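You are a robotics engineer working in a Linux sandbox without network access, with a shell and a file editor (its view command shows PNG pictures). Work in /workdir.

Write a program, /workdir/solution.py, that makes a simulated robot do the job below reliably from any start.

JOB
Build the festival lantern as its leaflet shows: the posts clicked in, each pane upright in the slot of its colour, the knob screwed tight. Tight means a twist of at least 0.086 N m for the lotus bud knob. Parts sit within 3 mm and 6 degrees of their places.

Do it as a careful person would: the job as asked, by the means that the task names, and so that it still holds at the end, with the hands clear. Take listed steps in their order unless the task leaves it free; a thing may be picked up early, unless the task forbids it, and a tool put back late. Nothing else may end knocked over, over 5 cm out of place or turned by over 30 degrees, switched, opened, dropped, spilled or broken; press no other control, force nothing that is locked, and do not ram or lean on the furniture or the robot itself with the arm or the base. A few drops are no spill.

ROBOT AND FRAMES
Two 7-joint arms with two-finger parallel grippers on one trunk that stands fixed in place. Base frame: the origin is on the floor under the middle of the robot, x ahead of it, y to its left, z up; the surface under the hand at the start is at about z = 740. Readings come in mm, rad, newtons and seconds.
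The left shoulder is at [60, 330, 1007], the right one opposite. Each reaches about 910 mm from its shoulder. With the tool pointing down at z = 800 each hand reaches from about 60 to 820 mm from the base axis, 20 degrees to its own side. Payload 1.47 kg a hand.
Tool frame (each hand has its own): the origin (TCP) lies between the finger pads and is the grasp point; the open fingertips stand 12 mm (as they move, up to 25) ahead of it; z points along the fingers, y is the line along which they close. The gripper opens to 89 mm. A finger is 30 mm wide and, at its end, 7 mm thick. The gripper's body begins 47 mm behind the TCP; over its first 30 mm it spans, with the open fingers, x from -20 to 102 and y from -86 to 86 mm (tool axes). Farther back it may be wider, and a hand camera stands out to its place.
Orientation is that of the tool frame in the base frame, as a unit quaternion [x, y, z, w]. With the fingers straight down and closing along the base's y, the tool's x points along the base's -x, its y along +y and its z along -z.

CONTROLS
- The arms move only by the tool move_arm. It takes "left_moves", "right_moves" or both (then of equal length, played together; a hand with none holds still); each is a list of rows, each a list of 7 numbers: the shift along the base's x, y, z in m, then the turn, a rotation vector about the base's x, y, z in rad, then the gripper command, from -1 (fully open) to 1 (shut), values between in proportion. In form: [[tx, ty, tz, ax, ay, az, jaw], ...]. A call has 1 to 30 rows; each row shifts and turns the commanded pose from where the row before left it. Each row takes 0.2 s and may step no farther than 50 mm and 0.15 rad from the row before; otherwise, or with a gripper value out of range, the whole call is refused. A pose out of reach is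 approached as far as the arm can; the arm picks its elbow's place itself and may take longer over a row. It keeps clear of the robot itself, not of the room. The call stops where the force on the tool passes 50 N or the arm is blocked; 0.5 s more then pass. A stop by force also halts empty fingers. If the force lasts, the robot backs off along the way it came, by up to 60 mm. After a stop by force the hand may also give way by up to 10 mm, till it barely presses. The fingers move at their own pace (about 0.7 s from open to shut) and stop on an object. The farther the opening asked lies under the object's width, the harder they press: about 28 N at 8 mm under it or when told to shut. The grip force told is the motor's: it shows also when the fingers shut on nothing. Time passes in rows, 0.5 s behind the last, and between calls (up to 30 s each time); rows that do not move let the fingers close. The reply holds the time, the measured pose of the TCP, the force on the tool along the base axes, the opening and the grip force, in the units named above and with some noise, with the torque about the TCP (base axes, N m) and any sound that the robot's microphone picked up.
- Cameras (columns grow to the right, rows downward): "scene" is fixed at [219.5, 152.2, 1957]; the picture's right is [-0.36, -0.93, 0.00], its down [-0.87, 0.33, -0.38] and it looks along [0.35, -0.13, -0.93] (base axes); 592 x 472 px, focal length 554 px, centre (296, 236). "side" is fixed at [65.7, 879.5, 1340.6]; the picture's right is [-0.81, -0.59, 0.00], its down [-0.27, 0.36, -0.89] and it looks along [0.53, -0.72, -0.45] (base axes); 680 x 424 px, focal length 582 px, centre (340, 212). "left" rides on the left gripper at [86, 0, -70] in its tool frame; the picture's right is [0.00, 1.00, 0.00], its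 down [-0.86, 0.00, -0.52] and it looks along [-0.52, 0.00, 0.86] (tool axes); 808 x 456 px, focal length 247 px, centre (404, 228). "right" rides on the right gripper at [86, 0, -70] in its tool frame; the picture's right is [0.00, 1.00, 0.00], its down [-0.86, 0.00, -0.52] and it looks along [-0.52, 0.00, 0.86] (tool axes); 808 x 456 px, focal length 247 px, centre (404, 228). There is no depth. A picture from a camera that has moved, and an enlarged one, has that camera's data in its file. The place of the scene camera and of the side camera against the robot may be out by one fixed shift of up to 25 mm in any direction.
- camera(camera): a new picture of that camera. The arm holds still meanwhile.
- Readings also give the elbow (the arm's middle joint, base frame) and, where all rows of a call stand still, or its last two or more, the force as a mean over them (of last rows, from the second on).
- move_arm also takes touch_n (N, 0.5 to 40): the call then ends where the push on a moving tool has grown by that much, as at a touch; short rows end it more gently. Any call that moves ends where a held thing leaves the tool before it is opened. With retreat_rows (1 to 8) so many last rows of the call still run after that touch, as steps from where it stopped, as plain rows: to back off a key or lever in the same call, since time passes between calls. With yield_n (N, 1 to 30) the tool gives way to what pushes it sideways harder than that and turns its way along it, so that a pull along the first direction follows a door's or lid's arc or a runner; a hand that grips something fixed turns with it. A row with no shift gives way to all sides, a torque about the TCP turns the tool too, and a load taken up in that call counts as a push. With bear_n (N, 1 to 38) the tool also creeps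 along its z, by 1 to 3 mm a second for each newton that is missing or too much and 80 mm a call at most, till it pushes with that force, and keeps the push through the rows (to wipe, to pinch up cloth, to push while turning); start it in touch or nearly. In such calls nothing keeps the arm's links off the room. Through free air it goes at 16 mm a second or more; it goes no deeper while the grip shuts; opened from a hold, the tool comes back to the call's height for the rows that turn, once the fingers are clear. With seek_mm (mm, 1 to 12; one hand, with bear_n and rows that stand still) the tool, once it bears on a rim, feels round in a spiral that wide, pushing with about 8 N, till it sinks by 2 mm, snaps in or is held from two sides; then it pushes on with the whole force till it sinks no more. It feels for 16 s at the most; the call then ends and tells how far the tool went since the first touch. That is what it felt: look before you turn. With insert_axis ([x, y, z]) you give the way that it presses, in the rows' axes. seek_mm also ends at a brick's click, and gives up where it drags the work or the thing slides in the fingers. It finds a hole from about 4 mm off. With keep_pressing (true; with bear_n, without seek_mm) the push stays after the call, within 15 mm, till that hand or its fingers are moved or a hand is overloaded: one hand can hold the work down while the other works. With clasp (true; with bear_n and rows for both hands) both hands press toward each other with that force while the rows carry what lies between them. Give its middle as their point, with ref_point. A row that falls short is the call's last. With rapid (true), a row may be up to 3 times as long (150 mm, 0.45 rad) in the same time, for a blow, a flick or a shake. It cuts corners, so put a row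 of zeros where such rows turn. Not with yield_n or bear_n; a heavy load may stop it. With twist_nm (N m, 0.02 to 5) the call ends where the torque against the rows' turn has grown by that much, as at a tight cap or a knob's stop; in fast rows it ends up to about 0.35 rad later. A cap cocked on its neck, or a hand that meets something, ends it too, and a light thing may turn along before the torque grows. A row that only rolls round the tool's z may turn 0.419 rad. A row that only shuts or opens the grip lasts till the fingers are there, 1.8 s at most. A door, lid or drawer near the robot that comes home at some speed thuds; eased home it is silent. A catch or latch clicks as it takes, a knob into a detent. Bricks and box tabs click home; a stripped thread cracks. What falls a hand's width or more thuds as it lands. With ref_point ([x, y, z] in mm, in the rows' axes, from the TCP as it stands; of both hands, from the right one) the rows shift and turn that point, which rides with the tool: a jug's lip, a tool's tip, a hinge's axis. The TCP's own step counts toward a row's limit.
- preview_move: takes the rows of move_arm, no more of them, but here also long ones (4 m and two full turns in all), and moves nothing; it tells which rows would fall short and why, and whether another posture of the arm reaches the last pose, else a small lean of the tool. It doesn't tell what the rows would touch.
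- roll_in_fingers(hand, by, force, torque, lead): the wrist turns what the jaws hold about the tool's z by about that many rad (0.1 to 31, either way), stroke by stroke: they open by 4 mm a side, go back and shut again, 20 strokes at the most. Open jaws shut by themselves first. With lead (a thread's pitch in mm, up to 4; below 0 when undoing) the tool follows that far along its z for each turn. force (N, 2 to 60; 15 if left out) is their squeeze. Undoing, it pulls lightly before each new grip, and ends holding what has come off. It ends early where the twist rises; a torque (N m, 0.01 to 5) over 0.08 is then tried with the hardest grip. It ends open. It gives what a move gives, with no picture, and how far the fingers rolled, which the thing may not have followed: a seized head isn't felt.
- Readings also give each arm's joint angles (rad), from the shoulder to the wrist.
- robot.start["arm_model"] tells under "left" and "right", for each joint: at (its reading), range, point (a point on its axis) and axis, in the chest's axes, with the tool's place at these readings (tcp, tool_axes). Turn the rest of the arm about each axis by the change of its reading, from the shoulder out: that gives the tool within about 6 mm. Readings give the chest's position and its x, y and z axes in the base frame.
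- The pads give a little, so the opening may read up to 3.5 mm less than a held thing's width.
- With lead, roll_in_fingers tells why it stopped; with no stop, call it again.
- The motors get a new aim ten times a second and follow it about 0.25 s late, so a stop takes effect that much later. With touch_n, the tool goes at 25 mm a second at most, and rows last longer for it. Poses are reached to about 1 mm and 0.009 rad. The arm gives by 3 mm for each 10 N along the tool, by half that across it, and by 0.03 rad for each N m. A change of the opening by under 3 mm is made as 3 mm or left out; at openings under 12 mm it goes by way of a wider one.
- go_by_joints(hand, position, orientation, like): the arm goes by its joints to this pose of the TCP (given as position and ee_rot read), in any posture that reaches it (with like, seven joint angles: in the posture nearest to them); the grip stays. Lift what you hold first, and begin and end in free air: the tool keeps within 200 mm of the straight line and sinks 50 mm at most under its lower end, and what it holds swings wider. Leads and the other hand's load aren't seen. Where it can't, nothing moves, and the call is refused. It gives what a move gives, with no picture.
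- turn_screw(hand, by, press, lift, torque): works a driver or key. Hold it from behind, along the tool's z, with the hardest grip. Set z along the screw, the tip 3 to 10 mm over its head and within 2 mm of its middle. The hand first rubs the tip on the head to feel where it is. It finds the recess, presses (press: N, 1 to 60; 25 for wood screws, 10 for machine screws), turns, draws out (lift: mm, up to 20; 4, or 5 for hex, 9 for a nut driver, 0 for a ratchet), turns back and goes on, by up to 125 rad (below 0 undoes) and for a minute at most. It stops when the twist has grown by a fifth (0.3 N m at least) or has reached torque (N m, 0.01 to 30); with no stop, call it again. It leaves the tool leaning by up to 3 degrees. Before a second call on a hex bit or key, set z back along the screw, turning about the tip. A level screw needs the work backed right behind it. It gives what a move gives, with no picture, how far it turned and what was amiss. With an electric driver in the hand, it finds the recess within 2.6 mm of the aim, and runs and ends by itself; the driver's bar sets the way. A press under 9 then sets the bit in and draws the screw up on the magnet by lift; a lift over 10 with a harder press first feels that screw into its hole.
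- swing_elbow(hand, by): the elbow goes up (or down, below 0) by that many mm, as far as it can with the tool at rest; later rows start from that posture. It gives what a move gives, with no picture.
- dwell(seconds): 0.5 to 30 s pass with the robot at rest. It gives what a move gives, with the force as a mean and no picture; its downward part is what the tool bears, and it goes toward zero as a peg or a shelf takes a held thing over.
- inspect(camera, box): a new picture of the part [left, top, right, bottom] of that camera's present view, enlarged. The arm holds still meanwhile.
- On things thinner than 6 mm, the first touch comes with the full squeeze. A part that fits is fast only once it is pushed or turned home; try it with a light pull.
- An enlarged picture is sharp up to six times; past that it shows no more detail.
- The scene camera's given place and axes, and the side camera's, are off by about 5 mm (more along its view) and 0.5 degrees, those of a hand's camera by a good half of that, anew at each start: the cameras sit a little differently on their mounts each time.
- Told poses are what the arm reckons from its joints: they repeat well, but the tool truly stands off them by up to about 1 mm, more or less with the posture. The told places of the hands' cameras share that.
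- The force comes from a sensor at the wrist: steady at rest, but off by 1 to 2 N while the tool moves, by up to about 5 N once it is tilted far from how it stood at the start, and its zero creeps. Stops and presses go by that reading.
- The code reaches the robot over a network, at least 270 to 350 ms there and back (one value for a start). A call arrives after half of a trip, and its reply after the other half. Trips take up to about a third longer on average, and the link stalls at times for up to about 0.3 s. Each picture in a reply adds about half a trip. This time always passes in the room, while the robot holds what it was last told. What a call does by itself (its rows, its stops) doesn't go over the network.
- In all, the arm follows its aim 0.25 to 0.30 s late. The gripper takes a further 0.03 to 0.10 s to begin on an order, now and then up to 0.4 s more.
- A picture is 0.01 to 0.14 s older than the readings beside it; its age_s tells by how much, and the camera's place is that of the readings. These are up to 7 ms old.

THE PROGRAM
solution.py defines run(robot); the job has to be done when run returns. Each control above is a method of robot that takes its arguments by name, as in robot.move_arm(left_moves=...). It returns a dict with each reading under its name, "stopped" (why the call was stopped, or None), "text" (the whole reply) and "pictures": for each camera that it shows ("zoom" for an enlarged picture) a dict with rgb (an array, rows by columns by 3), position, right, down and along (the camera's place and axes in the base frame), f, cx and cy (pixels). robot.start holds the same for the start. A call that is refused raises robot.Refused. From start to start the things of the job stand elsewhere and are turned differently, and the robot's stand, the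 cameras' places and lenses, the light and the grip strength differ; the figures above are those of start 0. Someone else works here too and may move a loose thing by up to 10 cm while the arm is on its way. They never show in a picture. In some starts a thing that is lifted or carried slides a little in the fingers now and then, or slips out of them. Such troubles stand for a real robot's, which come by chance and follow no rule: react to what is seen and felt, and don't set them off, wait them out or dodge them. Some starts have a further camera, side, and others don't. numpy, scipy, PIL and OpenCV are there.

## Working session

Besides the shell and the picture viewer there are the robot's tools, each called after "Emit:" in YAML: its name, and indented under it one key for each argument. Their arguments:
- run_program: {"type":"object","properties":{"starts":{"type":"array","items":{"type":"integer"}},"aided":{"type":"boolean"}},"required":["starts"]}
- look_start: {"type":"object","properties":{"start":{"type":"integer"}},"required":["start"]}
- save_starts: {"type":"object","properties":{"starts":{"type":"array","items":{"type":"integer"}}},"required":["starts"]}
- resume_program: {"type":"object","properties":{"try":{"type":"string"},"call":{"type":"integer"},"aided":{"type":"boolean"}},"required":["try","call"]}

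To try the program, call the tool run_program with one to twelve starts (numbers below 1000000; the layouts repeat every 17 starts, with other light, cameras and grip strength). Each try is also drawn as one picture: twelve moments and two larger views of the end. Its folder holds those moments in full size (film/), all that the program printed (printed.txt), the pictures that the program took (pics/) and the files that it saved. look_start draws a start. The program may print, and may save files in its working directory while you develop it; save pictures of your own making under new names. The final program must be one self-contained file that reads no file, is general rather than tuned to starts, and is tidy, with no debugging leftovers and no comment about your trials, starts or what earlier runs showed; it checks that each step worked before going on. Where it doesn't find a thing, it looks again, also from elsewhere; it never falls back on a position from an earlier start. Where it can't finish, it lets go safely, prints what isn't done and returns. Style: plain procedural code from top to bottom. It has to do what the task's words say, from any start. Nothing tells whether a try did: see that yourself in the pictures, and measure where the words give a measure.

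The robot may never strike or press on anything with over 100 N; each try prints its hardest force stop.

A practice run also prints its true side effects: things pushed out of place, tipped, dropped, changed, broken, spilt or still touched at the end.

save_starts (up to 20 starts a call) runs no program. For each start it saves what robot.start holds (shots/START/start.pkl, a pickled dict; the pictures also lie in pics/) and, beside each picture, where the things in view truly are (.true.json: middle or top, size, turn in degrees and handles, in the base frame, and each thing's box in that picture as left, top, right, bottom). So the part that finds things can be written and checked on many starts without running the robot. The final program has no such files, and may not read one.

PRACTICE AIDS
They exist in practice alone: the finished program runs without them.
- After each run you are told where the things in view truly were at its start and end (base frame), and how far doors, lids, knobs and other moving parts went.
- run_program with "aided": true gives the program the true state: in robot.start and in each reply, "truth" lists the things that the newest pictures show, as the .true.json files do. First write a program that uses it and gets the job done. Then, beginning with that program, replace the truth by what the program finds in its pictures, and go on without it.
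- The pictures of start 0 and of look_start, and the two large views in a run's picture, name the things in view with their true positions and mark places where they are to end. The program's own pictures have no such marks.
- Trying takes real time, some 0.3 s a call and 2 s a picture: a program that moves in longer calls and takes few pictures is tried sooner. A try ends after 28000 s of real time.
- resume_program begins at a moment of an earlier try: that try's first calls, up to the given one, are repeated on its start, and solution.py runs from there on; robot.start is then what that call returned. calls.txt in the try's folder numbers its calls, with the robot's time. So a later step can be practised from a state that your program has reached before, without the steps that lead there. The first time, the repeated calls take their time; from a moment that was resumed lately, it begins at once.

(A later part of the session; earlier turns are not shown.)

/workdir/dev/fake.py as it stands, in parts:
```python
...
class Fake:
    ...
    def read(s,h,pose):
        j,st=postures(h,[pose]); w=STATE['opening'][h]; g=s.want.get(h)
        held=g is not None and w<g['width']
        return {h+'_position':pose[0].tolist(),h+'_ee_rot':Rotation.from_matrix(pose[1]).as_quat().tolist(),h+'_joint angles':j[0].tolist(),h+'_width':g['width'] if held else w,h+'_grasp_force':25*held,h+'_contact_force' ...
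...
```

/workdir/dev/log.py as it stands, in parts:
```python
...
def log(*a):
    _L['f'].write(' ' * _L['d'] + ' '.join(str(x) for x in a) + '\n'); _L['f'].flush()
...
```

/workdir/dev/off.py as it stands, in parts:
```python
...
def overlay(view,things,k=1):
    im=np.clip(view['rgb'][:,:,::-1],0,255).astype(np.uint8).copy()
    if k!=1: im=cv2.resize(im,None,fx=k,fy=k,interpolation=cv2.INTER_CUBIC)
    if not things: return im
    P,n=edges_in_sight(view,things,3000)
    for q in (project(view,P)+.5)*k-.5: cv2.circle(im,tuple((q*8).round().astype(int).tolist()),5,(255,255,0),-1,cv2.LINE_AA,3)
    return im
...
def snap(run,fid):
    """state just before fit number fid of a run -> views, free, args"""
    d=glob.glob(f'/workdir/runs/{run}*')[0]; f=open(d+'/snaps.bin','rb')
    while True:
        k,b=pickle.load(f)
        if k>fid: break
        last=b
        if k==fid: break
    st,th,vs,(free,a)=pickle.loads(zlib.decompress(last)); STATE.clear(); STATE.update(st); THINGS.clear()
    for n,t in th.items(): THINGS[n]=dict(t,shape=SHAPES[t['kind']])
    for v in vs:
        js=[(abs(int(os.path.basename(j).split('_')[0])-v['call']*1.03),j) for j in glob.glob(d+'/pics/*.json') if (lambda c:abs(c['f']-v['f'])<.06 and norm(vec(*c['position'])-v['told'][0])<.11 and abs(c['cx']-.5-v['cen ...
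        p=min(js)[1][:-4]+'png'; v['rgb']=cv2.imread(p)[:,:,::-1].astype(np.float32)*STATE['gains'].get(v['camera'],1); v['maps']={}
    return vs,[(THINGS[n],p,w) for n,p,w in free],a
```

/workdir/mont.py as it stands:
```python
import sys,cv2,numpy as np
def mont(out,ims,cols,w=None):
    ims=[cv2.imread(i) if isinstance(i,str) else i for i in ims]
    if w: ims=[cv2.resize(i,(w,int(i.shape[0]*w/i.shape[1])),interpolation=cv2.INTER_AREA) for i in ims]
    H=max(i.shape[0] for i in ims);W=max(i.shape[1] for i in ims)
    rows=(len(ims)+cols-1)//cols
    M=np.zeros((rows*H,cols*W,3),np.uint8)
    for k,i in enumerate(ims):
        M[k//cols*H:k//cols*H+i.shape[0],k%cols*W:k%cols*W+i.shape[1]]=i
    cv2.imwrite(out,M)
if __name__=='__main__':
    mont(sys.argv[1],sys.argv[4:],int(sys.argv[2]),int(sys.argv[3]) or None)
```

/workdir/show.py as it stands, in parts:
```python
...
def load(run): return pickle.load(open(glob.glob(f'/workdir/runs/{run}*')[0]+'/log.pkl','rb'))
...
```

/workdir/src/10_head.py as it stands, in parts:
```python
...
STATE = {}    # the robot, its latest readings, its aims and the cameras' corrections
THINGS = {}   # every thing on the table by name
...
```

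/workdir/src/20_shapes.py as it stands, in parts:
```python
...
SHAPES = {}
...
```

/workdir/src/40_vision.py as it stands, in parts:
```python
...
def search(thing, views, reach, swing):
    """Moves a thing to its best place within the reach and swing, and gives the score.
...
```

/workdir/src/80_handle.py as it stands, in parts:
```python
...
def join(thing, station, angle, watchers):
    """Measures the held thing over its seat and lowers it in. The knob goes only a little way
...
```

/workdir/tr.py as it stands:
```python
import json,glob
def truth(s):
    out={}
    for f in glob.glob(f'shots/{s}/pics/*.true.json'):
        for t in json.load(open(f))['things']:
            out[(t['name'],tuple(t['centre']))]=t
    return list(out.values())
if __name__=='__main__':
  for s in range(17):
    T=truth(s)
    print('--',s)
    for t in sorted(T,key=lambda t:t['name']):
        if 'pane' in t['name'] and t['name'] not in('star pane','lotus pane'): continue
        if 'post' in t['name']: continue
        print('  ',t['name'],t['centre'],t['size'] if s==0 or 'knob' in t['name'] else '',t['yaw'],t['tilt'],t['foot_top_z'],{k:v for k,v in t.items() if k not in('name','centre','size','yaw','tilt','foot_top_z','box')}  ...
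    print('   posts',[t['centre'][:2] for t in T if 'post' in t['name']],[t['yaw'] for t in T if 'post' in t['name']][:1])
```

Emit:
run_program:
  starts: [0,3,7,12]
  aided: true

```text
start 0: the program ran to its end; ended at 750 s after 309 calls; force stops 0; side effects: none; picture: runs/026_start0/film.png
truly, at the start (base frame, mm): lantern base middle [665.0, -49.0, 756.0], turned -99.0 degrees; lantern lamp middle [495.0, -113.0, 790.0], turned -7.0 degrees; shadow drum middle [849.0, -13.0, 768.0], turned -159.0 degrees; carp pane middle [695.0, -237.0, 805.0], turned -85.0 degrees; star pane middle [800.0, -228.0, 805.0], turned -85.0 degrees; lotus pane middle [626.0, -243.0, 805.0], turned -85.0 degrees; moon pane middle [730.0, -234.0, 805.0], turned -85.0 degrees; hare pane middle [661.0, -240.0, 805.0], turned -85.0 degrees; drum pane middle [765.0, -231.0, 805.0], turned -85.0 degrees; top frame middle [579.0, 365.0, 772.0], turned 167.0 degrees; lantern roof middle [574.0, -524.0, 762.0], turned 31.0 degrees; lantern post middle [598.0, 175.0, 813.0], turned -79.0 degrees; lantern post middle [638.0, 183.0, 813.0], turned -79.0 degrees; lantern post middle [677.0, 191.0, 813.0], turned -79.0 degrees; lantern post middle [606.0, 136.0, 813.0], turned -79.0 degrees; lantern post middle [646.0, 144.0, 813.0], turned -79.0 degrees
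truly, at the end (base frame, mm): lantern base middle [508.0, -18.0, 756.0], turned -101.0 degrees; lantern lamp middle [509.0, -18.0, 808.0], turned -16.0 degrees; shadow drum middle [508.0, -18.0, 822.0], turned 179.0 degrees; carp pane middle [695.0, -237.0, 805.0], turned -85.0 degrees; star pane middle [800.0, -228.0, 805.0], turned -85.0 degrees; lotus pane middle [626.0, -243.0, 805.0], turned -85.0 degrees; moon pane middle [730.0, -234.0, 805.0], turned -85.0 degrees; hare pane middle [661.0, -240.0, 805.0], turned -85.0 degrees; drum pane middle [765.0, -231.0, 805.0], turned -85.0 degrees; top frame middle [579.0, 365.0, 772.0], turned 167.0 degrees; lantern roof middle [574.0, -524.0, 762.0], turned 31.0 degrees; lantern post middle [569.0, -70.0, 826.0], turned -90.0 degrees; lantern post middle [637.0, 183.0, 813.0], turned -79.0 degrees; lantern post middle [676.0, 191.0, 813.0], turned -79.0 degrees; lantern post middle [432.0, 576.0, 746.0], turned -57.0 degrees; lantern post middle [645.0, 144.0, 813.0], turned -79.0 degrees
survey ok #2-40 82s; DROP knob stand_knob ok #40-93 151s;  lamp ok #93-126 58s;  drum ok #126-162 63s; slide_base ok #162-175 30s;  post 2 ok #175-214 68s; DROP post 1    ~~~~~^^^^^^^^^^^^^^^^^^^^^^^^^^^^^^^^^^^^^^^^^^^
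  File "solution.py", line 823, in sweep
    row += 0.4 * (sample_map(view, "wood", shrink, pixels).mean(1) - 1)
                  ~~~~~~~~~~^^^^^^^^^^^^^^^^^^^^^^^^^^^^^^
  File "solution.py", line 745, in sample_map
    return sample(scaled_map(view, name, shrink), (pixels + 0.5) / shrink - 0.5)
                  ~~~~~~~~~~^^^^^^^^^^^^^^^^^^^^
  File "solution.py", line 740, in scaled_map
    maps[name, shrink] = shrunk(maps[name, -first].astype(np.float32), shrink / first)
                         ~~~~~~^^^^^^^^^^^^^^^^^^^^^^^^^^^^^^^^^^^^^^^^^^^^^^^^^^^^^^^
  File "solution.py", line 724, in shrunk
    small = cv2.resize(image, None, fx=1 / factor, fy=1 / factor, interpolation=cv2.INTER_AREA)
cv2.error: OpenCV(4.12.0) /io/opencv/modules/imgproc/src/resize.cpp:4214: error: (-215:Assertion failed) !dsize.empty() in function 'resize'


cpu 102s calls 309 time 750

start 3: the program ran to its end; ended at 705 s after 286 calls; force stops 0; side effects: none; picture: runs/026_start3/film.png
truly, at the start (base frame, mm): lantern base middle [620.0, -61.0, 756.0], turned 8.0 degrees; lantern lamp middle [856.0, -230.0, 790.0], turned 134.0 degrees; shadow drum middle [877.0, -326.0, 768.0], turned -79.0 degrees; carp pane middle [627.0, -233.0, 805.0], turned -93.0 degrees; star pane middle [731.0, -238.0, 805.0], turned -93.0 degrees; lotus pane middle [557.0, -230.0, 805.0], turned -93.0 degrees; moon pane middle [662.0, -234.0, 805.0], turned -93.0 degrees; hare pane middle [592.0, -231.0, 805.0], turned -93.0 degrees; drum pane middle [697.0, -236.0, 805.0], turned -93.0 degrees; top frame middle [646.0, 317.0, 772.0], turned -65.0 degrees; lantern roof middle [633.0, -424.0, 762.0], turned -14.0 degrees; lantern post middle [566.0, 158.0, 813.0], turned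 -91.0 degrees; lantern post middle [606.0, 157.0, 813.0], turned -91.0 degrees; lantern post middle [646.0, 156.0, 813.0], turned -91.0 degrees; lantern post middle [565.0, 118.0, 813.0], turned -91.0 degrees; lantern post middle [605.0, 117.0, 813.0], turned -91.0 degrees
truly, at the end (base frame, mm): lantern base middle [620.0, -61.0, 756.0], turned 8.0 degrees; lantern lamp middle [620.0, -61.0, 808.0], turned 127.0 degrees; shadow drum middle [494.0, 527.0, 768.0], turned -141.0 degrees; carp pane middle [627.0, -233.0, 805.0], turned -93.0 degrees; star pane middle [731.0, -238.0, 805.0], turned -93.0 degrees; lotus pane middle [557.0, -230.0, 805.0], turned -93.0 degrees; moon pane middle [662.0, -234.0, 805.0], turned -93.0 degrees; hare pane middle [592.0, -231.0, 805.0], turned -93.0 degrees; drum pane middle [697.0, -236.0, 805.0], turned -93.0 degrees; top frame middle [646.0, 317.0, 772.0], turned -65.0 degrees; lantern roof middle [633.0, -424.0, 762.0], turned -14.0 degrees; lantern post middle [566.0, 158.0, 813.0], turned -91.0 degrees; lantern post middle [606.0, 157.0, 813.0], turned -91.0 degrees; lantern post middle [646.0, 156.0, 813.0], turned -91.0 degrees; lantern post middle [565.0, 118.0, 813.0], turned -91.0 degrees; lantern post middle [605.0, 117.0, 813.0], turned -91.0 degrees
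survey ok #2-37 80s; DROP knob stand_knob ok #37-87 150s;  lamp ok #87-118 50s; DROP drum    ~~~~~^^^^^^^^^^^^^^^^^^^^^^^^^^^^^^^^^^^^^^^^^^^
  File "solution.py", line 823, in sweep
    row += 0.4 * (sample_map(view, "wood", shrink, pixels).mean(1) - 1)
                  ~~~~~~~~~~^^^^^^^^^^^^^^^^^^^^^^^^^^^^^^
  File "solution.py", line 745, in sample_map
    return sample(scaled_map(view, name, shrink), (pixels + 0.5) / shrink - 0.5)
                  ~~~~~~~~~~^^^^^^^^^^^^^^^^^^^^
  File "solution.py", line 740, in scaled_map
    maps[name, shrink] = shrunk(maps[name, -first].astype(np.float32), shrink / first)
                         ~~~~~~^^^^^^^^^^^^^^^^^^^^^^^^^^^^^^^^^^^^^^^^^^^^^^^^^^^^^^^
  File "solution.py", line 724, in shrunk
    small = cv2.resize(image, None, fx=1 / factor, fy=1 / factor, interpolation=cv2.INTER_AREA)
cv2.error: OpenCV(4.12.0) /io/opencv/modules/imgproc/src/resize.cpp:4214: error: (-215:Assertion failed) !dsize.empty() in function 'resize'


cpu 115s calls 286 time 705

start 7: the program ran to its end; ended at 2497 s after 1099 calls; force stops 0; side effects: none; picture: runs/026_start7/film.png
truly, at the start (base frame, mm): lantern base middle [611.0, 42.0, 756.0], turned -78.0 degrees; lantern lamp middle [805.0, 9.0, 790.0], turned -93.0 degrees; shadow drum middle [922.0, -167.0, 768.0], turned -81.0 degrees; carp pane middle [642.0, -181.0, 805.0], turned -78.0 degrees; star pane middle [745.0, -160.0, 805.0], turned -78.0 degrees; lotus pane middle [574.0, -195.0, 805.0], turned -78.0 degrees; moon pane middle [677.0, -174.0, 805.0], turned -78.0 degrees; hare pane middle [608.0, -188.0, 805.0], turned -78.0 degrees; drum pane middle [711.0, -167.0, 805.0], turned -78.0 degrees; top frame middle [716.0, 426.0,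 772.0], turned 89.0 degrees; lantern roof middle [676.0, -402.0, 762.0], turned 16.0 degrees; lantern post middle [674.0, 246.0, 813.0], turned -86.0 degrees; lantern post middle [714.0, 249.0, 813.0], turned -86.0 degrees; lantern post middle [754.0, 252.0, 813.0], turned -86.0 degrees; lantern post middle [677.0, 206.0, 813.0], turned -86.0 degrees; lantern post middle [717.0, 209.0, 813.0], turned -86.0 degrees
truly, at the end (base frame, mm): lantern base middle [519.0, 6.0, 756.0], turned -82.0 degrees; lantern lamp middle [520.0, 6.0, 808.0], turned -113.0 degrees; shadow drum middle [520.0, 6.0, 822.0], turned -87.0 degrees; carp pane middle [451.0, -3.0, 817.0], turned -81.0 degrees; star pane middle [493.0, -58.0, 817.0], turned 158.0 degrees; lotus pane middle [562.0, -48.0, 817.0], turned -142.0 degrees; moon pane middle [588.0, 15.0, 817.0], turned -82.0 degrees; hare pane middle [546.0, 70.0, 817.0], turned 158.0 degrees; drum pane middle [638.0, -179.0, 764.0], turned -85.0 degrees; top frame middle [520.0, 6.0, 914.0], turned 39.0 degrees; lantern roof middle [519.0, 6.0, 914.0], turned 39.0 degrees; lantern post middle [764.0, -90.0, 746.0], turned -55.0 degrees; lantern post middle [583.0, 56.0, 826.0], turned -82.0 degrees; lantern post middle [508.0, 86.0, 826.0], turned -60.0 degrees; lantern post middle [531.0, -73.0, 826.0], turned -116.0 degrees; lantern post middle [456.0, -43.0, 826.0], turned -117.0 degrees
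survey ok #2-39 83s; DROP knob stand_knob ok #39-115 205s; DROP lamp  lamp ok #115-189 174s;  drum ok #189-222 61s; slide_base ok #222-235 23s; DROP post 2  post 2 FAILED #235-286 97s;  post 1 ok #286-326 168s;  post 4 ok #326-364 60s;  post 3 ok #364-404 65s;  post 6 ok #404-451 72s; DROP post 5  post 5 ok #451-536 195s;  pane 2 ok #536-573 63s;  pane 2 ok #597-598 0s; set_pane pane 2 ok #536-598 107s; DROP pane 4  pane 4 ok #598-690 216s; set_pane pane 4 ok #598-690 216s; DROP pane 1  pane 1 ok #690-795 251s; set_pane pane 1 ok #690-795 251s;  pane 6 ok #795-863 120s; set_pane pane 6 ok #795-863 120s;  pane 3 ok #863-902 69s; set_pane pane 3 ok #863-902 69s; DROP pane 5  pane 5 FAILED #902-943 76s; set_pane pane 5 ok #902-943 76s; set_panes_upright {} ok #943-969 81s;  frame ok #969-1001 54s;  roof ok #1001-1033 57s;  knob ok #1033-1096 242s; The lantern is built.
cpu 380s calls 1099 time 2497

start 12: the program ran to its end; ended at 2334 s after 1082 calls; force stops 0; side effects: none; picture: runs/026_start12/film.png
truly, at the start (base frame, mm): lantern base middle [637.0, -18.0, 756.0], turned -85.0 degrees; lantern lamp middle [788.0, 111.0, 790.0], turned -19.0 degrees; shadow drum middle [886.0, -172.0, 768.0], turned -4.0 degrees; carp pane middle [686.0, -206.0, 805.0], turned -102.0 degrees; star pane middle [789.0, -228.0, 805.0], turned -102.0 degrees; lotus pane middle [618.0, -191.0, 805.0], turned -102.0 degrees; moon pane middle [720.0, -213.0, 805.0], turned -102.0 degrees; hare pane middle [652.0, -198.0, 805.0], turned -102.0 degrees; drum pane middle [754.0, -220.0, 805.0], turned -102.0 degrees; top frame middle [677.0, 385.0, 772.0], turned -136.0 degrees; lantern roof middle [590.0, -405.0, 762.0], turned 76.0 degrees; lantern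 post middle [610.0, 206.0, 813.0], turned -93.0 degrees; lantern post middle [650.0, 204.0, 813.0], turned -93.0 degrees; lantern post middle [690.0, 202.0, 813.0], turned -93.0 degrees; lantern post middle [609.0, 166.0, 813.0], turned -93.0 degrees; lantern post middle [649.0, 164.0, 813.0], turned -93.0 degrees
truly, at the end (base frame, mm): lantern base middle [517.0, -2.0, 756.0], turned -87.0 degrees; lantern lamp middle [518.0, -3.0, 808.0], turned -94.0 degrees; shadow drum middle [518.0, -3.0, 822.0], turned 16.0 degrees; carp pane middle [449.0, -5.0, 817.0], turned -87.0 degrees; star pane middle [486.0, -64.0, 817.0], turned 152.0 degrees; lotus pane middle [556.0, -61.0, 817.0], turned -147.0 degrees; moon pane middle [587.0, 2.0, 817.0], turned 93.0 degrees; hare pane middle [549.0, 59.0, 817.0], turned 153.0 degrees; drum pane middle [479.0, 56.0, 817.0], turned -147.0 degrees; top frame middle [517.0, -2.0, 914.0], turned 154.0 degrees; lantern roof middle [518.0, -2.0, 914.0], turned 102.0 degrees; lantern post middle [589.0, -39.0, 826.0], turned -180.0 degrees; lantern post middle [585.0, 41.0, 826.0], turned -73.0 degrees; lantern post middle [513.0, 77.0, 826.0], turned -70.0 degrees; lantern post middle [522.0, -82.0, 826.0], turned -121.0 degrees; lantern post middle [450.0, -46.0, 826.0], turned -89.0 degrees
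survey ok #2-44 87s; stand_knob ok #44-58 42s;  lamp ok #58-97 71s; DROP drum  drum ok #97-165 165s; slide_base ok #165-177 27s; DROP post 2  post 2 ok #177-253 177s;  post 1 ok #253-293 60s;  post 4 ok #293-332 62s; DROP post 3  post 3 ok #332-419 187s;  post 6 ok #419-460 68s;  post 5 ok #460-498 62s; DROP pane 5  pane 5 ok #498-574 173s;  pane 5 ok #591-592 0s; set_pane pane 5 ok #498-592 206s; DROP pane 3  pane 3 ok #592-684 211s; set_pane pane 3 ok #592-684 211s; DROP pane 6  pane 6 ok #684-789 242s; set_pane pane 6 ok #684-789 242s;  pane 1 ok #789-858 119s; set_pane pane 1 ok #789-858 119s;  pane 4 ok #858-892 63s; set_pane pane 4 ok #858-892 63s;  pane 2 ok #892-927 63s; set_pane pane 2 ok #892-927 63s; set_panes_upright {} ok #927-953 44s;  frame ok #953-984 51s;  roof ok #984-1015 55s;  knob ok #1015-1079 250s; The lantern is built.
cpu 273s calls 1082 time 2334
```

```bash
cd /workdir; for s in 0 3 7 12; do echo == $s; grep "DROP\|FOUND" runs/026_start$s/log.txt | sed 's/^ *//; s/lantern //g; s/  */ /g; s/\.0\([],]\)/\1/g' | cut -c1-210; done; sed -n '/^def shrunk/,/^def edge_offsets/p; /^def pivot_of/,/^def freedom/p' src/40_vision.py
```

```text
== 0
DROP knob at [399.9 126.4 846.9] TRUTH []
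FOUND True knob [298.3 237.5 753.3] z [-27. -96.1 6.6] None askew False TRUTH []
DROP post 1 at [597.2 62.7 914.8] TRUTH ['post [588, 47, 768] yaw -52.0 tilt 71']
FOUND True post 1 [614.9 135.8 746. ] z [-27.6 -96.1 0. ] None askew False TRUTH ['post [588, 47, 768] yaw -52.0 tilt 71']
r = _ff(thing); log('FOUND', r, thing['name'], middle_of(thing), 'z', thing['pose'][1][:, 2] * 100, thing['host'], 'askew', is_askew(thing), 'TRUTH', _truth(thing)); return r
== 3
DROP knob at [731.8 -17.8 932.9] TRUTH []
FOUND True knob [561.9 50. 759. ] z [ -0. -0. 100.] None askew False TRUTH []
DROP drum at [ 801.3 -214.9 903.9] TRUTH ['shadow drum [843, -274, 768] yaw -69.0 tilt 0', 'drum pane [697, -236, 805] yaw -93.0 tilt 0']
FOUND True drum [ 841.2 -274.5 762.4] z [ -2.3 -0.8 -100. ] None askew True TRUTH ['shadow drum [843, -274, 768] yaw -69.0 tilt 0', 'drum pane [697, -236, 805] yaw -93.0 tilt 0']
r = _ff(thing); log('FOUND', r, thing['name'], middle_of(thing), 'z', thing['pose'][1][:, 2] * 100, thing['host'], 'askew', is_askew(thing), 'TRUTH', _truth(thing)); return r
== 7
DROP knob at [606.8 124.4 938. ] TRUTH []
FOUND True knob [510.3 300.1 753.3] z [81.3 57.8 6.6] None askew False TRUTH []
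DROP lamp at [748.3 14. 870.3] TRUTH ['lamp [805, 8, 790] yaw -96.0 tilt 0']
FOUND True lamp [804.4 7.6 789.5] z [ 0. -0. 100.] None askew False TRUTH ['lamp [805, 8, 790] yaw -96.0 tilt 0']
DROP post 2 at [595.7 -22.5 988.5] TRUTH ['post [763, -90, 746] yaw -54.0 tilt 90']
FOUND True post 2 [ 746.1 -158.9 801.8] z [ 6. -43.6 89.8] None askew True TRUTH ['post [763, -90, 746] yaw -54.0 tilt 90']
DROP post 5 at [701.3 234. 898.5] TRUTH ['post [763, -90, 746] yaw -54.0 tilt 90']
FOUND True post 5 [791.3 238.2 763.4] z [ 82.7 48.2 -28.9] None askew True TRUTH ['post [763, -90, 746] yaw -54.0 tilt 90']
DROP pane 4 at [645.8 -85.8 892.2] TRUTH ['moon pane [689, -51, 742] yaw 1.0 tilt 90']
FOUND True pane 4 [688.1 -52.1 742.5] z [ -2.1 100. 0. ] None askew False TRUTH ['moon pane [689, -51, 742] yaw 1.0 tilt 90']
DROP pane 1 at [ 571.6 -122.6 953.1] TRUTH ['lotus pane [603, -153, 805] yaw -78.0 tilt 41']
FOUND True pane 1 [ 603.2 -153.5 804.9] z [61.7 21.9 75.6] None askew True TRUTH ['lotus pane [603, -153, 805] yaw -78.0 tilt 41']
DROP pane 5 at [ 684.7 -171.5 984.9] TRUTH ['drum pane [638, -179, 764] yaw -85.0 tilt 90']
FOUND True pane 5 [ 637.4 -178.8 764.6] z [-99.5 -9.5 0. ] None askew True TRUTH ['drum pane [638, -179, 764] yaw -85.0 tilt 90']
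== 12
DROP drum at [ 815.1 -118. 897.6] TRUTH ['shadow drum [883, -171, 768] yaw -4.0 tilt 0', 'drum pane [754, -220, 805] yaw -102.0 tilt 0']
FOUND True drum [ 883.9 -174. 767. ] z [-5.7 6.1 99.6] None askew True TRUTH ['shadow drum [883, -171, 768] yaw -4.0 tilt 0', 'drum pane [754, -220, 805] yaw -102.0 tilt 0']
DROP post 2 at [610.7 206.4 991. ] TRUTH []
FOUND True post 2 [610.9 204.3 812.5] z [ -0.1 -1.5 100. ] block askew False TRUTH []
DROP post 3 at [580.2 63.8 989.7] TRUTH ['post [670, 27, 746] yaw -171.0 tilt 90']
FOUND True post 3 [670.6 26.9 745.9] z [ 16.2 -98.7 0. ] None askew False TRUTH ['post [670, 27, 746] yaw -171.0 tilt 90']
DROP pane 5 at [ 650.7 -198.8 984.5] TRUTH []
FOUND True pane 5 [ 652.3 -198.5 804.9] z [ 0.9 0.3 100. ] rack askew False TRUTH []
DROP pane 3 at [586. 0.8 986. ] TRUTH ['moon pane [630, 93, 781] yaw -92.0 tilt 78']
FOUND True pane 3 [630.7 91.5 781.5] z [ 1. 97.7 21.3] None askew True TRUTH ['moon pane [630, 93, 781] yaw -92.0 tilt 78']
DROP pane 6 at [ 594.8 -132.7 896.4] TRUTH ['lotus pane [653, -197, 805] yaw -102.0 tilt 41']
FOUND True pane 6 [ 653. -198.2 803.3] z [ 63.7 -14.1 75.8] None askew True TRUTH ['lotus pane [653, -197, 805] yaw -102.0 tilt 41']
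def shrunk(image, factor):
    small = cv2.resize(image, None, fx=1 / factor, fy=1 / factor, interpolation=cv2.INTER_AREA)
    return cv2.GaussianBlur(small, (0, 0), 0.6)


def scaled_map(view, name, shrink):
    """A colour's likeness, or the edges' doubled directions, in the view shrunk by a factor."""
    maps = view["maps"]
    if (name, shrink) not in maps and name == "edges":
        logs = np.log(shrunk(view["rgb"], shrink) + 25)
        across, down = cv2.Sobel(logs, -1, 1, 0) / 8, cv2.Sobel(logs, -1, 0, 1) / 8
        field = np.dstack([(across ** 2 - down ** 2).sum(2), (2 * across * down).sum(2)])
        maps[name, shrink] = cv2.GaussianBlur(field / (norm(field)[..., None] + 0.004), (0, 0), 0.5)
    elif (name, shrink) not in maps:
        first = 2 if shrink > 3 else 1
        if (name, -first) not in maps:
            maps[name, -first] = likeness(chroma(shrunk(view["rgb"], first)), name)
        maps[name, shrink] = shrunk(maps[name, -first].astype(np.float32), shrink / first)
    return maps[name, shrink]


def sample_map(view, name, shrink, pixels):
    return sample(scaled_map(view, name, shrink), (pixels + 0.5) / shrink - 0.5)


def edge_offsets(view, points, normals, reach):
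def pivot_of(thing):
    """What a thing turns about: the finger pads, its foot in a holder, or else its middle."""
    if thing["host"] in HANDS:
        return carry(tool_pose(thing["host"]), vec(0, 0, 12))
    return thing["pose"][0] if thing["host"] else middle_of(thing)


def surround(view, things, margin):
    """Points that the view shows just outside the things' outline."""
    skin, eye = skin_of(things), eye_of(view)
    seen = carry(invert(eye), skin[thinned(len(skin), 400)])
    depth = max(seen[:, 2].mean(), 1)
    flat = seen[:, :2] / np.maximum(seen[:, 2:], 1) * depth
    around = ring_of(1, 0, 24)[:, :2]
    farthest = flat[(around @ flat.T).argmax(1)] + margin * around
    farthest = np.r_[farthest, (farthest + np.roll(farthest, 1, 0)) / 2]
    return carry(eye, np.c_[farthest, np.full(48, depth)])


def sweep(thing, view, shifts, turns, step, most_dots, most_edges=0):
    """Scores the thing at each shift and each turn about its pivot."""
    start, pivot = thing["pose"], pivot_of(thing)
    members = family(thing) if step > 1.2 else firm_family(thing)
    shrink = max(1, int(step / pixel_size(view, middle_of(thing))))
    scores = np.zeros((len(turns), len(shifts)))
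    for row, rotation in zip(scores, turns):
        set_pose(thing, pivoted(start, turn(rotation), pivot))
        dots, colours = dots_in_sight(view, members, most_dots)
        for colour in set(colours):
            pixels = project(view, dots[colours == colour] + shifts[:, None])
            row += sample_map(view, COLOUR_NAMES[colour], shrink, pixels).sum(1) / (len(dots) + 5)
        if thing["host"] is None:
            pixels = project(view, surround(view, members, 3 + step) + shifts[:, None])
            row += 0.4 * (sample_map(view, "wood", shrink, pixels).mean(1) - 1)
        if most_edges:
            points, normals = edges_in_sight(view, members, most_edges)
            x, y = across_edges(view, normals).T
            field = sample_map(view, "edges", shrink, project(view, points + shifts[:, None]))
            row += (field * np.c_[x * x - y * y, 2 * x * y]).sum((1, 2)) / (len(points) + 10)
    set_pose(thing, start)
    return scores


def search(thing, views, reach, swing):
    """Moves a thing to its best place within the reach and swing, and gives the score.

    A resting thing moves in the table's plane, a held one in that of the finger pads."""
    radius, fold, axes = thing["shape"]["radius"], thing["shape"]["fold"], LEVEL
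    if thing["host"] in HANDS:
        axes = tool_pose(thing["host"])[1][:, [2, 0, 1]]
    elif is_upright(thing["pose"]):
        swing = min(swing, math.pi / fold) if fold else 0.0
    finest = max(1.0, 0.7 * pixel_size(views[0], middle_of(thing)))
    while True:
        step = max(reach / 11, swing * radius / 28, finest)
        shifts = grid(span(reach, step), span(reach, step), [0]) @ axes.T
        turns = np.outer(span(swing, 2 * step / radius), axes[:, 2])
        scores = np.mean([sweep(thing, view, shifts, turns, step, 150, 250) for view in views], 0)
        row, column = np.unravel_index(scores.argmax(), scores.shape)
        set_pose(thing, shifted(pivoted(thing["pose"], turn(turns[row]), pivot_of(thing)),
                                shifts[column]))
        if step <= finest:
            return scores.max()
        reach, swing = min(reach, 2 * step), min(swing, 4 * step / radius)


def freedom(shifts, turns, axes=LEVEL):
```

```bash
cd /workdir && for s in 0 3 7 12; do echo == $s; grep -B12 "^ *FOUND" runs/026_start$s/log.txt | awk '/fit \[/ && !/base|rack|block|frame|roof/ {l=$0} /FOUND/{print l}' | sed 's/^ *//; s/  */ /g; s/moved.*deg//' | cut -c1-150; done; sed -n '/^def evidence/,/^def pivot_of/p; /^def photo/,/^def lens_of/p; /^def in_sight/,/^def outline/p; /^def dots_in_sight/,/^def across_edges/p' src/40_vision.py
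```

```text
== 0
fit [126, 127, 128, 129, 130, 131, 132] scene knob [303.4 255.7 752.7] yaw -8.9 z [-15.4 -55.1]  ev 0.73 0.71 1216
fit [299, 300, 301, 302, 303, 304, 305] scene post 1 [633.5 200.7 748.5] yaw 163.9 z [-15.8 -55.1]  ev 0.59 0.33 957
== 3
fit [124, 125, 126, 127, 128, 129, 130] scene knob [561.9 50. 741. ] yaw -28.7 z [0.3 0.5]  ev 0.81 0.70 649
fit [243, 244, 245, 246, 247, 248, 249] scene drum [ 841.8 -274.3 790.4] yaw 128.5 z [-1.3 -0.4]  ev 0.71 0.29 2372
== 7
fit [126, 127, 128, 129, 130, 131, 132] scene knob [494.9 289.1 751.1] yaw -58.9 z [46.6 33.1]  ev 0.81 0.79 1244
fit [238, 239, 240, 241, 242, 243, 244] scene lamp [804.4 7.6 740.4] yaw 48.8 z [ 0. -0.1]  ev 0.86 0.59 2364
fit [387, 388, 389, 390, 391, 392, 393] scene post 2 [ 742. -129.5 741.2] yaw -139.0 z [ 3.4 -25. ]  ev 0.57 0.48 718
fit [617, 618, 619, 620, 621, 622, 623] scene post 5 [735.6 205.6 782.9] yaw -58.0 z [47.4 27.6]  ev 0.82 0.44 2194
fit [768, 769, 770, 771, 772, 773, 774] scene pane 4 [686.9 6.9 741.8] yaw -178.8 z [ 1.2 -57.3]  ev 0.90 0.77 1631
fit [887, 888, 889, 890, 891, 892, 893] scene pane 1 [ 639.6 -140.6 849.5] yaw 102.1 z [-35.4 -12.6]  ev 0.85 0.78 1755
fit [1061, 1062, 1063, 1064, 1065, 1066, 1067] scene pane 5 [ 578.7 -184.4 764.6] yaw -84.6 z [57. 5.4]  ev 0.84 0.67 1950
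== 12
fit [158, 159, 160, 161, 162, 163, 164] scene drum [ 885.5 -175.7 739.1] yaw 61.1 z [-3.3 3.5]  ev 0.70 0.44 2470
fit [296, 297, 298, 299, 300, 301, 302] scene post 2 [611. 205.3 744.7] yaw -2.7 z [-0.1 -0.9]  ev 0.81 0.57 1825
fit [447, 448, 449, 450, 451, 452, 453] scene post 3 [659.7 93.5 743.4] yaw 9.9 z [ 9.3 -56.5]  ev 0.84 0.38 2170
fit [609, 610, 611, 612, 613, 614, 615] scene pane 5 [ 651.8 -198.7 745.5] yaw 77.5 z [0.5 0.2]  ev 0.87 0.58 1492
fit [737, 738, 739, 740, 741, 742, 743] scene pane 3 [631.3 149.2 794.1] yaw 86.5 z [ -0.6 -56. ]  ev 0.90 0.51 1531
fit [859, 860, 861, 862, 863, 864, 865] scene pane 6 [ 615.4 -189.9 758.6] yaw 77.6 z [36.5 -8.1]  ev 0.88 0.75 1621
def photo(camera, points=None):
    """A new view; with points, enlarged to the part that holds them. None if they are not in it."""
    if points is None:
        return make_view(camera, STATE["robot"].camera(camera=camera)["pictures"][camera])
    lens = lens_of(camera)
    size = vec(*lens["rgb"].shape[1::-1])
    pixels = project(lens, points)
    low, high = np.clip(pixels.min(0), 0, size), np.clip(pixels.max(0), 0, size)
    if (high - low).min() < 4:
        return None
    half = np.maximum((high - low) / 2 + 3, size / 12)
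    box = np.r_[np.maximum((low + high) / 2 - half, 0), np.minimum((low + high) / 2 + half, size)]
    reply = STATE["robot"].inspect(camera=camera, box=[int(edge) for edge in box])
    return make_view(camera, reply["pictures"]["zoom"])


def lens_of(camera):
def in_sight(view, points, things):
    """Which points lie in the picture and are hidden neither by the things nor by the robot."""
    eye = eye_of(view)[0]
    seen = in_picture(view, points) & ~passes_balls(view["balls"], points, eye).any(0)
    blocks = [(planes, tool, tool[0], 190) for planes, tool in view["grippers"].values()]
    blocks += [(thing["shape"]["solids"], thing["pose"], middle_of(thing), thing["shape"]["radius"])
               for thing in things]
    balls = np.reshape([[*middle, radius] for _, _, middle, radius in blocks], (-1, 4))
    for (solids, pose, _, _), near in zip(blocks, passes_balls(balls, points, eye)):
        near &= seen
        if near.any():
            seen[near] = ~behind(solids, pose, points[near], eye)
    return seen


def with_others(view, things):
    """The things and all else that may hide them."""
    return things if view.get("alone") else things + known_things(things)


def outline(thing, eye):
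def dots_in_sight(view, things, most):
    """Points of the things' skins that the view shows, with their colours' numbers."""
    rows, total = [], sum(len(thing["shape"]["dots"]) for thing in things)
    for thing in things:
        dots = thing["shape"]["dots"]
        dots = dots[:4 * most * len(dots) // total + 1]
        points, normals = carry(thing["pose"], dots[:, :3]), dots[:, 3:6] @ thing["pose"][1].T
        colours = dots[:, 6].copy()
        if thing["colour"]:
            colours[:] = COLOUR_NAMES.index(thing["colour"])
        facing = (normals * unit(eye_of(view)[0] - points)).sum(1) > 0.15
        rows.append(np.c_[points, colours][facing])
    rows = np.vstack(rows)
    rows = rows[in_sight(view, rows[:, :3], with_others(view, things))]
    rows = rows[thinned(len(rows), most)]
    return rows[:, :3], rows[:, 3].astype(int)


def across_edges(view, normals):
def evidence(things, views):
    """The shares of the things' edges and colours that the views bear out; the edges' count."""
    found, alike = [np.zeros(0)], [np.zeros(0)]
    for view in views:
        points, normals = edges_in_sight(view, things, 400)
        dots, colours = dots_in_sight(view, things, 200)
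        if len(points) < 8 or not len(dots):
            continue
        offsets, seen = edge_offsets(view, points, normals, 1.0)
        found.append(seen & (np.abs(offsets) < 0.45 + 0.5 * pixel_size(view, points)))
        tints = chroma(sample(view["rgb"], project(view, dots)))
        alike += [likeness(tints[colours == c], COLOUR_NAMES[c]) for c in set(colours)]
    found, alike = np.concatenate(found), np.concatenate(alike)
    return (found.mean(), alike.mean(), len(found)) if len(found) else (0.0, 0.0, 0)


# ---------------------------------------------------------------- fitting shapes to pictures

def pivot_of(thing):
```

```bash
cd /workdir && n=$(grep -n "DROP post 1" runs/026_start0/log.txt | cut -d: -f1); tail -n +$n runs/026_start0/log.txt | grep -v "travel\|^ *fit\|^ *#\|tell_top" | sed 's/^ *//; s/  */ /g' | cut -c1-110 | head -70
```

```text
DROP post 1 at [597.2 62.7 914.8] TRUTH ['lantern post [588.0, 47.0, 768.0] yaw -52.0 tilt 71']
< put False 
> find_fallen post 1
> look_round [597.2 62.7 740. ]
< look_round [view:scene view:side view:left view:left view:left view:right] 
< find_fallen True (19s)
FOUND True post 1 [614.9 135.8 746. ] z [-27.6 -96.1 0. ] None askew False TRUTH ['lantern post [588.0, 47.0, 
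> find_lost
< find_lost True 
> plan_move post 1 [@base]
< plan_move [None left grip90/12 0.33 0.33] 
> take post 1 left grip90/12 0.33
> grasp post 1 left grip90/12 0.33
> look_at post 1 left
> find_again post 1 left view:left
< find_again True 
< look_at True 
< grasp False 
< take False 
> find_lost
< find_lost True 
> plan_move post 1 [@base]
< plan_move [None left grip-90/12 1.57 1.57] 
> take post 1 left grip-90/12 1.57
> grasp post 1 left grip-90/12 1.57
> look_at post 1 left
> find_again post 1 left view:left
< find_again True 
< look_at True 
< grasp True 
< take True 
> pass_over post 1 @base
> plan_passing post 1 @base []
< plan_passing [[521.8 54.9 992.8] grip0/12 0.79] (2s)
> grasp post 1 right grip0/12 0.79
> look_at post 1 right
< look_at False 
< grasp False 
> plan_passing post 1 @base [[521.8 54.9 992.8]]
< plan_passing [[485.6 44.3 974.1] grip0/12 1.57] (2s)
> grasp post 1 right grip0/12 1.57
< grasp False 
> plan_passing post 1 @base [[521.8 54.9 992.8] [485.6 44.3 974.1]]
< plan_passing [[ 549.1 30.4 1022.5] grip0/12 2.36] (2s)
> grasp post 1 right grip0/12 2.36
> look_at post 1 right
< look_at False 
< grasp False 
> plan_passing post 1 @base [[521.8 54.9 992.8] [485.6 44.3 974.1] [ 549.1 30.4 1022.5]]
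< plan_passing [[ 571.1 12.8 1000.1] grip0/12 5.50] (3s)
> grasp post 1 right grip0/12 5.50
> look_at post 1 right
< look_at False 
< grasp False 
> plan_passing post 1 @base [[521.8 54.9 992.8] [485.6 44.3 974.1] [ 549.1 30.4 1022.5] [ 571.1 12.8 1000.1]]
< plan_passing [[570.3 24.4 987.4] grip0/12 4.71] (3s)
> grasp post 1 right grip0/12 4.71
> look_at post 1 right
< look_at False 
< grasp False 
< pass_over False (17s)
> put_back post 1 @None
> lay_down post 1
> let_go left 37
< let_go True 
< lay_down None 
< put_back None 
> find_fallen post 1
> look_round [361.4 526.4 740. ]
< look_round [view:scene view:side view:left view:left view:left] 
```

```bash
cd /workdir && n=$(grep -n "DROP post 1" runs/026_start0/log.txt | cut -d: -f1); tail -n +$n runs/026_start0/log.txt | awk '/FOUND/{f=1} f' | grep "fit \[\|look_at\|grasp \(True\|False\)" | sed 's/^ *//; s/  */ /g' | cut -c1-150 | head -40
```

```text
> look_at post 1 left
fit [306] left post 1 [630.3 190.7 746.3] yaw 164.2 z [-15.6 -55.1] moved [-0.2 0.1 0.3] 0.2deg ev 0.63 0.54 172
fit [307] left post 1 [628.4 191.3 746.3] yaw 165.4 z [-14.4 -55.5] moved [0.5 0.1 0.3] 0.1deg ev 0.61 0.53 170
fit [308] left post 1 [582.1 67.3 746. ] yaw -118.0 z [31.5 47.9] moved [ 0.4 -0.6 0. ] 1.0deg ev 0.56 0.37 153
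fit [309] left post 1 [594.3 61.1 746.2] yaw -104.3 z [14.7 55.4] moved [ 0.4 -0.2 0.2] 0.4deg ev 0.68 0.60 150
fit [310] left post 1 [656.4 179.8 746.1] yaw -121.9 z [-31.7 -47.8] moved [-1.2 0.5 0.1] 0.8deg ev 0.51 0.39 177
fit [311] left post 1 [627.7 191.6 746.2] yaw -104.9 z [-14. -55.6] moved [0.7 0.1 0.2] 0.2deg ev 0.65 0.53 171
< look_at True 
< grasp False 
fit [312] scene leaflet [728.7 310.7 739.9] yaw 0.4 z [-0. 0.] moved [ 0.9 0.2 -0.1] 0.1deg ev 0.99 0.65 400
fit [313] scene base [508.6 -18.5 740. ] yaw 19.1 z [-0. -0.] moved [0.5 0.1 0. ] 0.1deg ev 0.78 0.64 400
fit [314] scene roof [ 575.6 -524.5 740. ] yaw 30.2 z [-0. 0.] moved [-0.1 0.2 0. ] 1.3deg ev 0.83 0.82 400
fit [315] scene frame [579.1 364. 740. ] yaw -13.1 z [-0. -0.] moved [-0.4 -0.7 -0. ] 0.1deg ev 0.53 0.58 400
fit [316] scene rack [ 714.6 -235.3 740. ] yaw -84.4 z [ 0. -0.] moved [-0.8 -0.2 -0. ] 0.5deg ev 0.79 0.52 259
> look_at post 1 left
fit [317] left post 1 [593. 62.1 746.3] yaw -107.6 z [16.8 54.8] moved [-0.5 -0.5 0.3] 0.7deg ev 0.71 0.60 150
fit [318] left post 1 [588.7 45.1 746.2] yaw -113.3 z [16. 55.] moved [-0.2 -0.4 0.2] 0.6deg ev 0.53 0.59 173
fit [319] left post 1 [581.6 68.6 746. ] yaw -123.0 z [32.7 47.1] moved [ 0.6 -0. -0. ] 0.9deg ev 0.50 0.39 153
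fit [320] left post 1 [593.1 61.8 746.3] yaw -108.3 z [16.6 54.8] moved [-0.4 0.1 0.3] 0.9deg ev 0.73 0.60 150
fit [321] left post 1 [658.7 178.7 746. ] yaw -124.7 z [-33. -46.8] moved [-1.1 0.2 -0. ] 0.5deg ev 0.53 0.41 177
fit [322] left post 1 [631.6 192.1 746. ] yaw -107.6 z [-16.1 -55. ] moved [ 2. 0.1 -0. ] 1.0deg ev 0.69 0.52 172
< look_at True 
< grasp True 
> look_at post 1 right
fit [323, 324] right post 1 [526.1 66.6 969.7] yaw -55.5 z [ -4.9 -56.4] moved [ 0.1 -0. 0.6] 0.3deg ev 0.54 0.17 599
fit [325, 326] right post 1 [ 521.1 58.9 1005. ] yaw 69.7 z [ -1.3 -53. ] moved [-0.1 1.9 1.4] 0.7deg ev 0.55 0.14 391
< look_at False 
< grasp False 
< grasp False 
> look_at post 1 right
fit [327, 328] right post 1 [ 559.9 10.8 1006.6] yaw -86.3 z [-33.6 -9.5] moved [-0.7 -1.1 0.4] 0.9deg ev 0.49 0.19 590
fit [329, 330] right post 1 [ 546.6 26.3 1026. ] yaw -72.2 z [-29.3 -29.7] moved [-1.2 -0.8 1.4] 2.0deg ev 0.49 0.18 400
< look_at False 
< grasp False 
> look_at post 1 right
fit [331, 332] right post 1 [587.8 11.9 979.6] yaw -82.1 z [-56.5 -9.5] moved [1.2 0.3 1.5] 0.7deg ev 0.38 0.21 586
fit [333, 334] right post 1 [ 577. 15.5 1003.4] yaw -5.3 z [-44.8 -15.4] moved [1.2 0.7 0.6] 1.2deg ev 0.38 0.19 389
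< look_at False 
< grasp False 
> look_at post 1 right
```

```bash
cd /workdir && mkdir -p data/fallen && cat > dev/cases.py <<'EOF'
# cuts the find_fallen calls of a run into data/fallen/*.pkl
exec(open('/workdir/dev/off.py').read())
import re
for d in sorted(glob.glob(f'runs/{sys.argv[1]}*')):
    L=open(d+'/log.txt').read().split('\n'); run=os.path.basename(d); tr=None
    for i,l in enumerate(L):
        if '> find_fallen' in l:
            name=l.split('find_fallen ')[1].strip()
            j=next((j for j in range(i,len(L)) if '< look_round' in L[j]),None)
            f=next((x for x in L[j:] if 'fit [' in x),None) if j else None
            if not f: continue
            fid=int(re.search(r'fit \[(\d+)',f).group(1))
            found=next((x for x in L[j:] if x.strip().startswith('FOUND')),'')
            try: vs,free,a=snap(run,fid)
            except Exception as e: print(run,name,'no snap',e); continue
            for v in vs: v['rgb']=cv2.imencode('.png',(v['rgb']/STATE['gains'].get(v['camera'],1)).round().clip(0,255).astype(np.uint8))[1]
            th={n:{k:v for k,v in t.items() if k!='shape'} for n,t in THINGS.items()}
            pickle.dump((dict(STATE),th,vs,name,found),open(f"data/fallen/{run}_{fid}.pkl",'wb')); print(run,fid,name,len(vs))
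EOF
cat >> dev/off.py <<'EOF'
def case(f):
    st,th,vs,name,found=pickle.load(open(f,'rb')); STATE.clear(); STATE.update(st); THINGS.clear()
    for n,t in th.items(): THINGS[n]=dict(t,shape=SHAPES[t['kind'] if t['kind']!='gone' else t['name'].split()[0]])
    for v in vs: v['rgb']=cv2.imdecode(v['rgb'],1).astype(np.float32)*STATE['gains'].get(v['camera'],1); v['maps']={}
    return THINGS[name],vs,found
EOF
python3 dev/cases.py 026; du -sh data/fallen; python3 - <<'EOF'
exec(open('/workdir/dev/off.py').read())
f=[f for f in sorted(glob.glob('data/fallen/026_start0_*'))]
print(f)
t,vs,found=case(f[1])
ims=[]
for k,v in enumerate(vs):
    cv2.imwrite(f'/tmp/v{k}.png',overlay(v,[]))
os.system('python3 mont.py v/a.png 3 520 '+' '.join(f'/tmp/v{k}.png' for k in range(len(vs))))
EOF
```

```text
026_start0 56 knob 7
026_start0 215 post 1 7
026_start0 346 post 1 5
026_start12 81 drum 7
026_start12 205 post 2 7
026_start12 363 post 3 7
026_start12 518 pane 5 7
026_start12 653 pane 3 7
026_start12 775 pane 6 7
026_start3 54 knob 7
026_start3 166 drum 7
026_start3 396 drum 5
026_start7 56 knob 7
026_start7 161 lamp 7
026_start7 303 post 2 7
026_start7 post 5 no snap 'gone'
026_start7 pane 4 no snap 'gone'
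026_start7 pane 1 no snap 'gone'
026_start7 pane 5 no snap 'gone'
48M	data/fallen
['data/fallen/026_start0_215.pkl', 'data/fallen/026_start0_346.pkl', 'data/fallen/026_start0_56.pkl']
```

View /workdir/v/a.png

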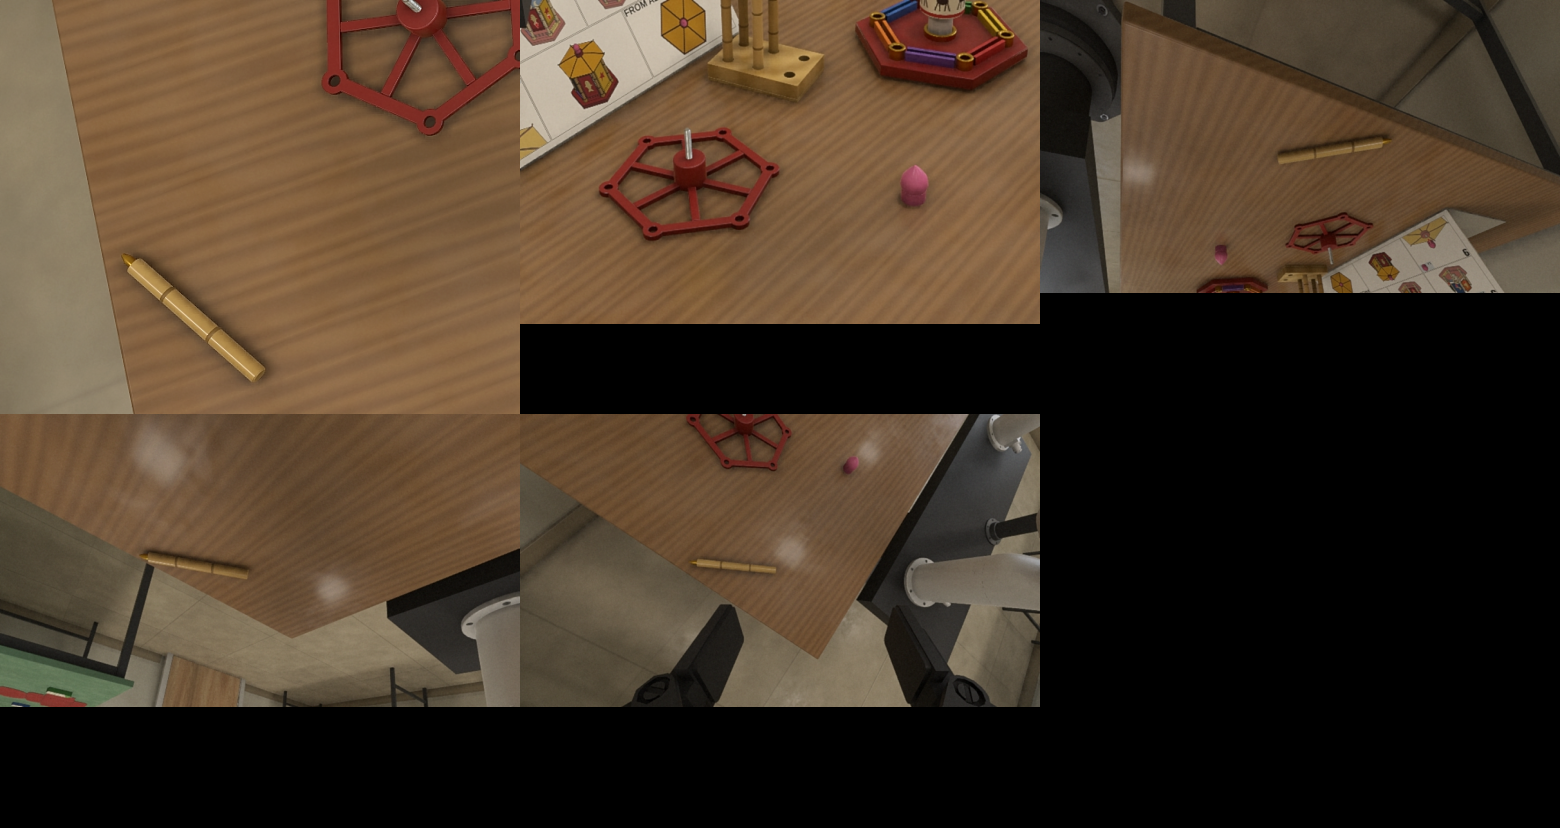

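```bash
cd /workdir && sed -i "s/for n,t in th.items(): THINGS\[n\]=dict(t,shape=SHAPES\[t\['kind'\]\])/for n,t in th.items(): THINGS[n]=dict(t,shape=SHAPES[t['name'].split()[0]])/" dev/off.py && python3 dev/cases.py 026_start7 | tail -4; python3 - <<'EOF'
exec(open('/workdir/dev/off.py').read())
t,vs,found=case('data/fallen/026_start0_215.pkl')
for k,v in enumerate(vs):
    cv2.imwrite(f'/tmp/v{k}.png',overlay(v,[]))
os.system('python3 mont.py v/b.png 3 520 '+' '.join(f'/tmp/v{k}.png' for k in range(len(vs))))
EOF
```

```text
026_start7 533 post 5 7
026_start7 684 pane 4 7
026_start7 803 pane 1 7
026_start7 977 pane 5 7
```

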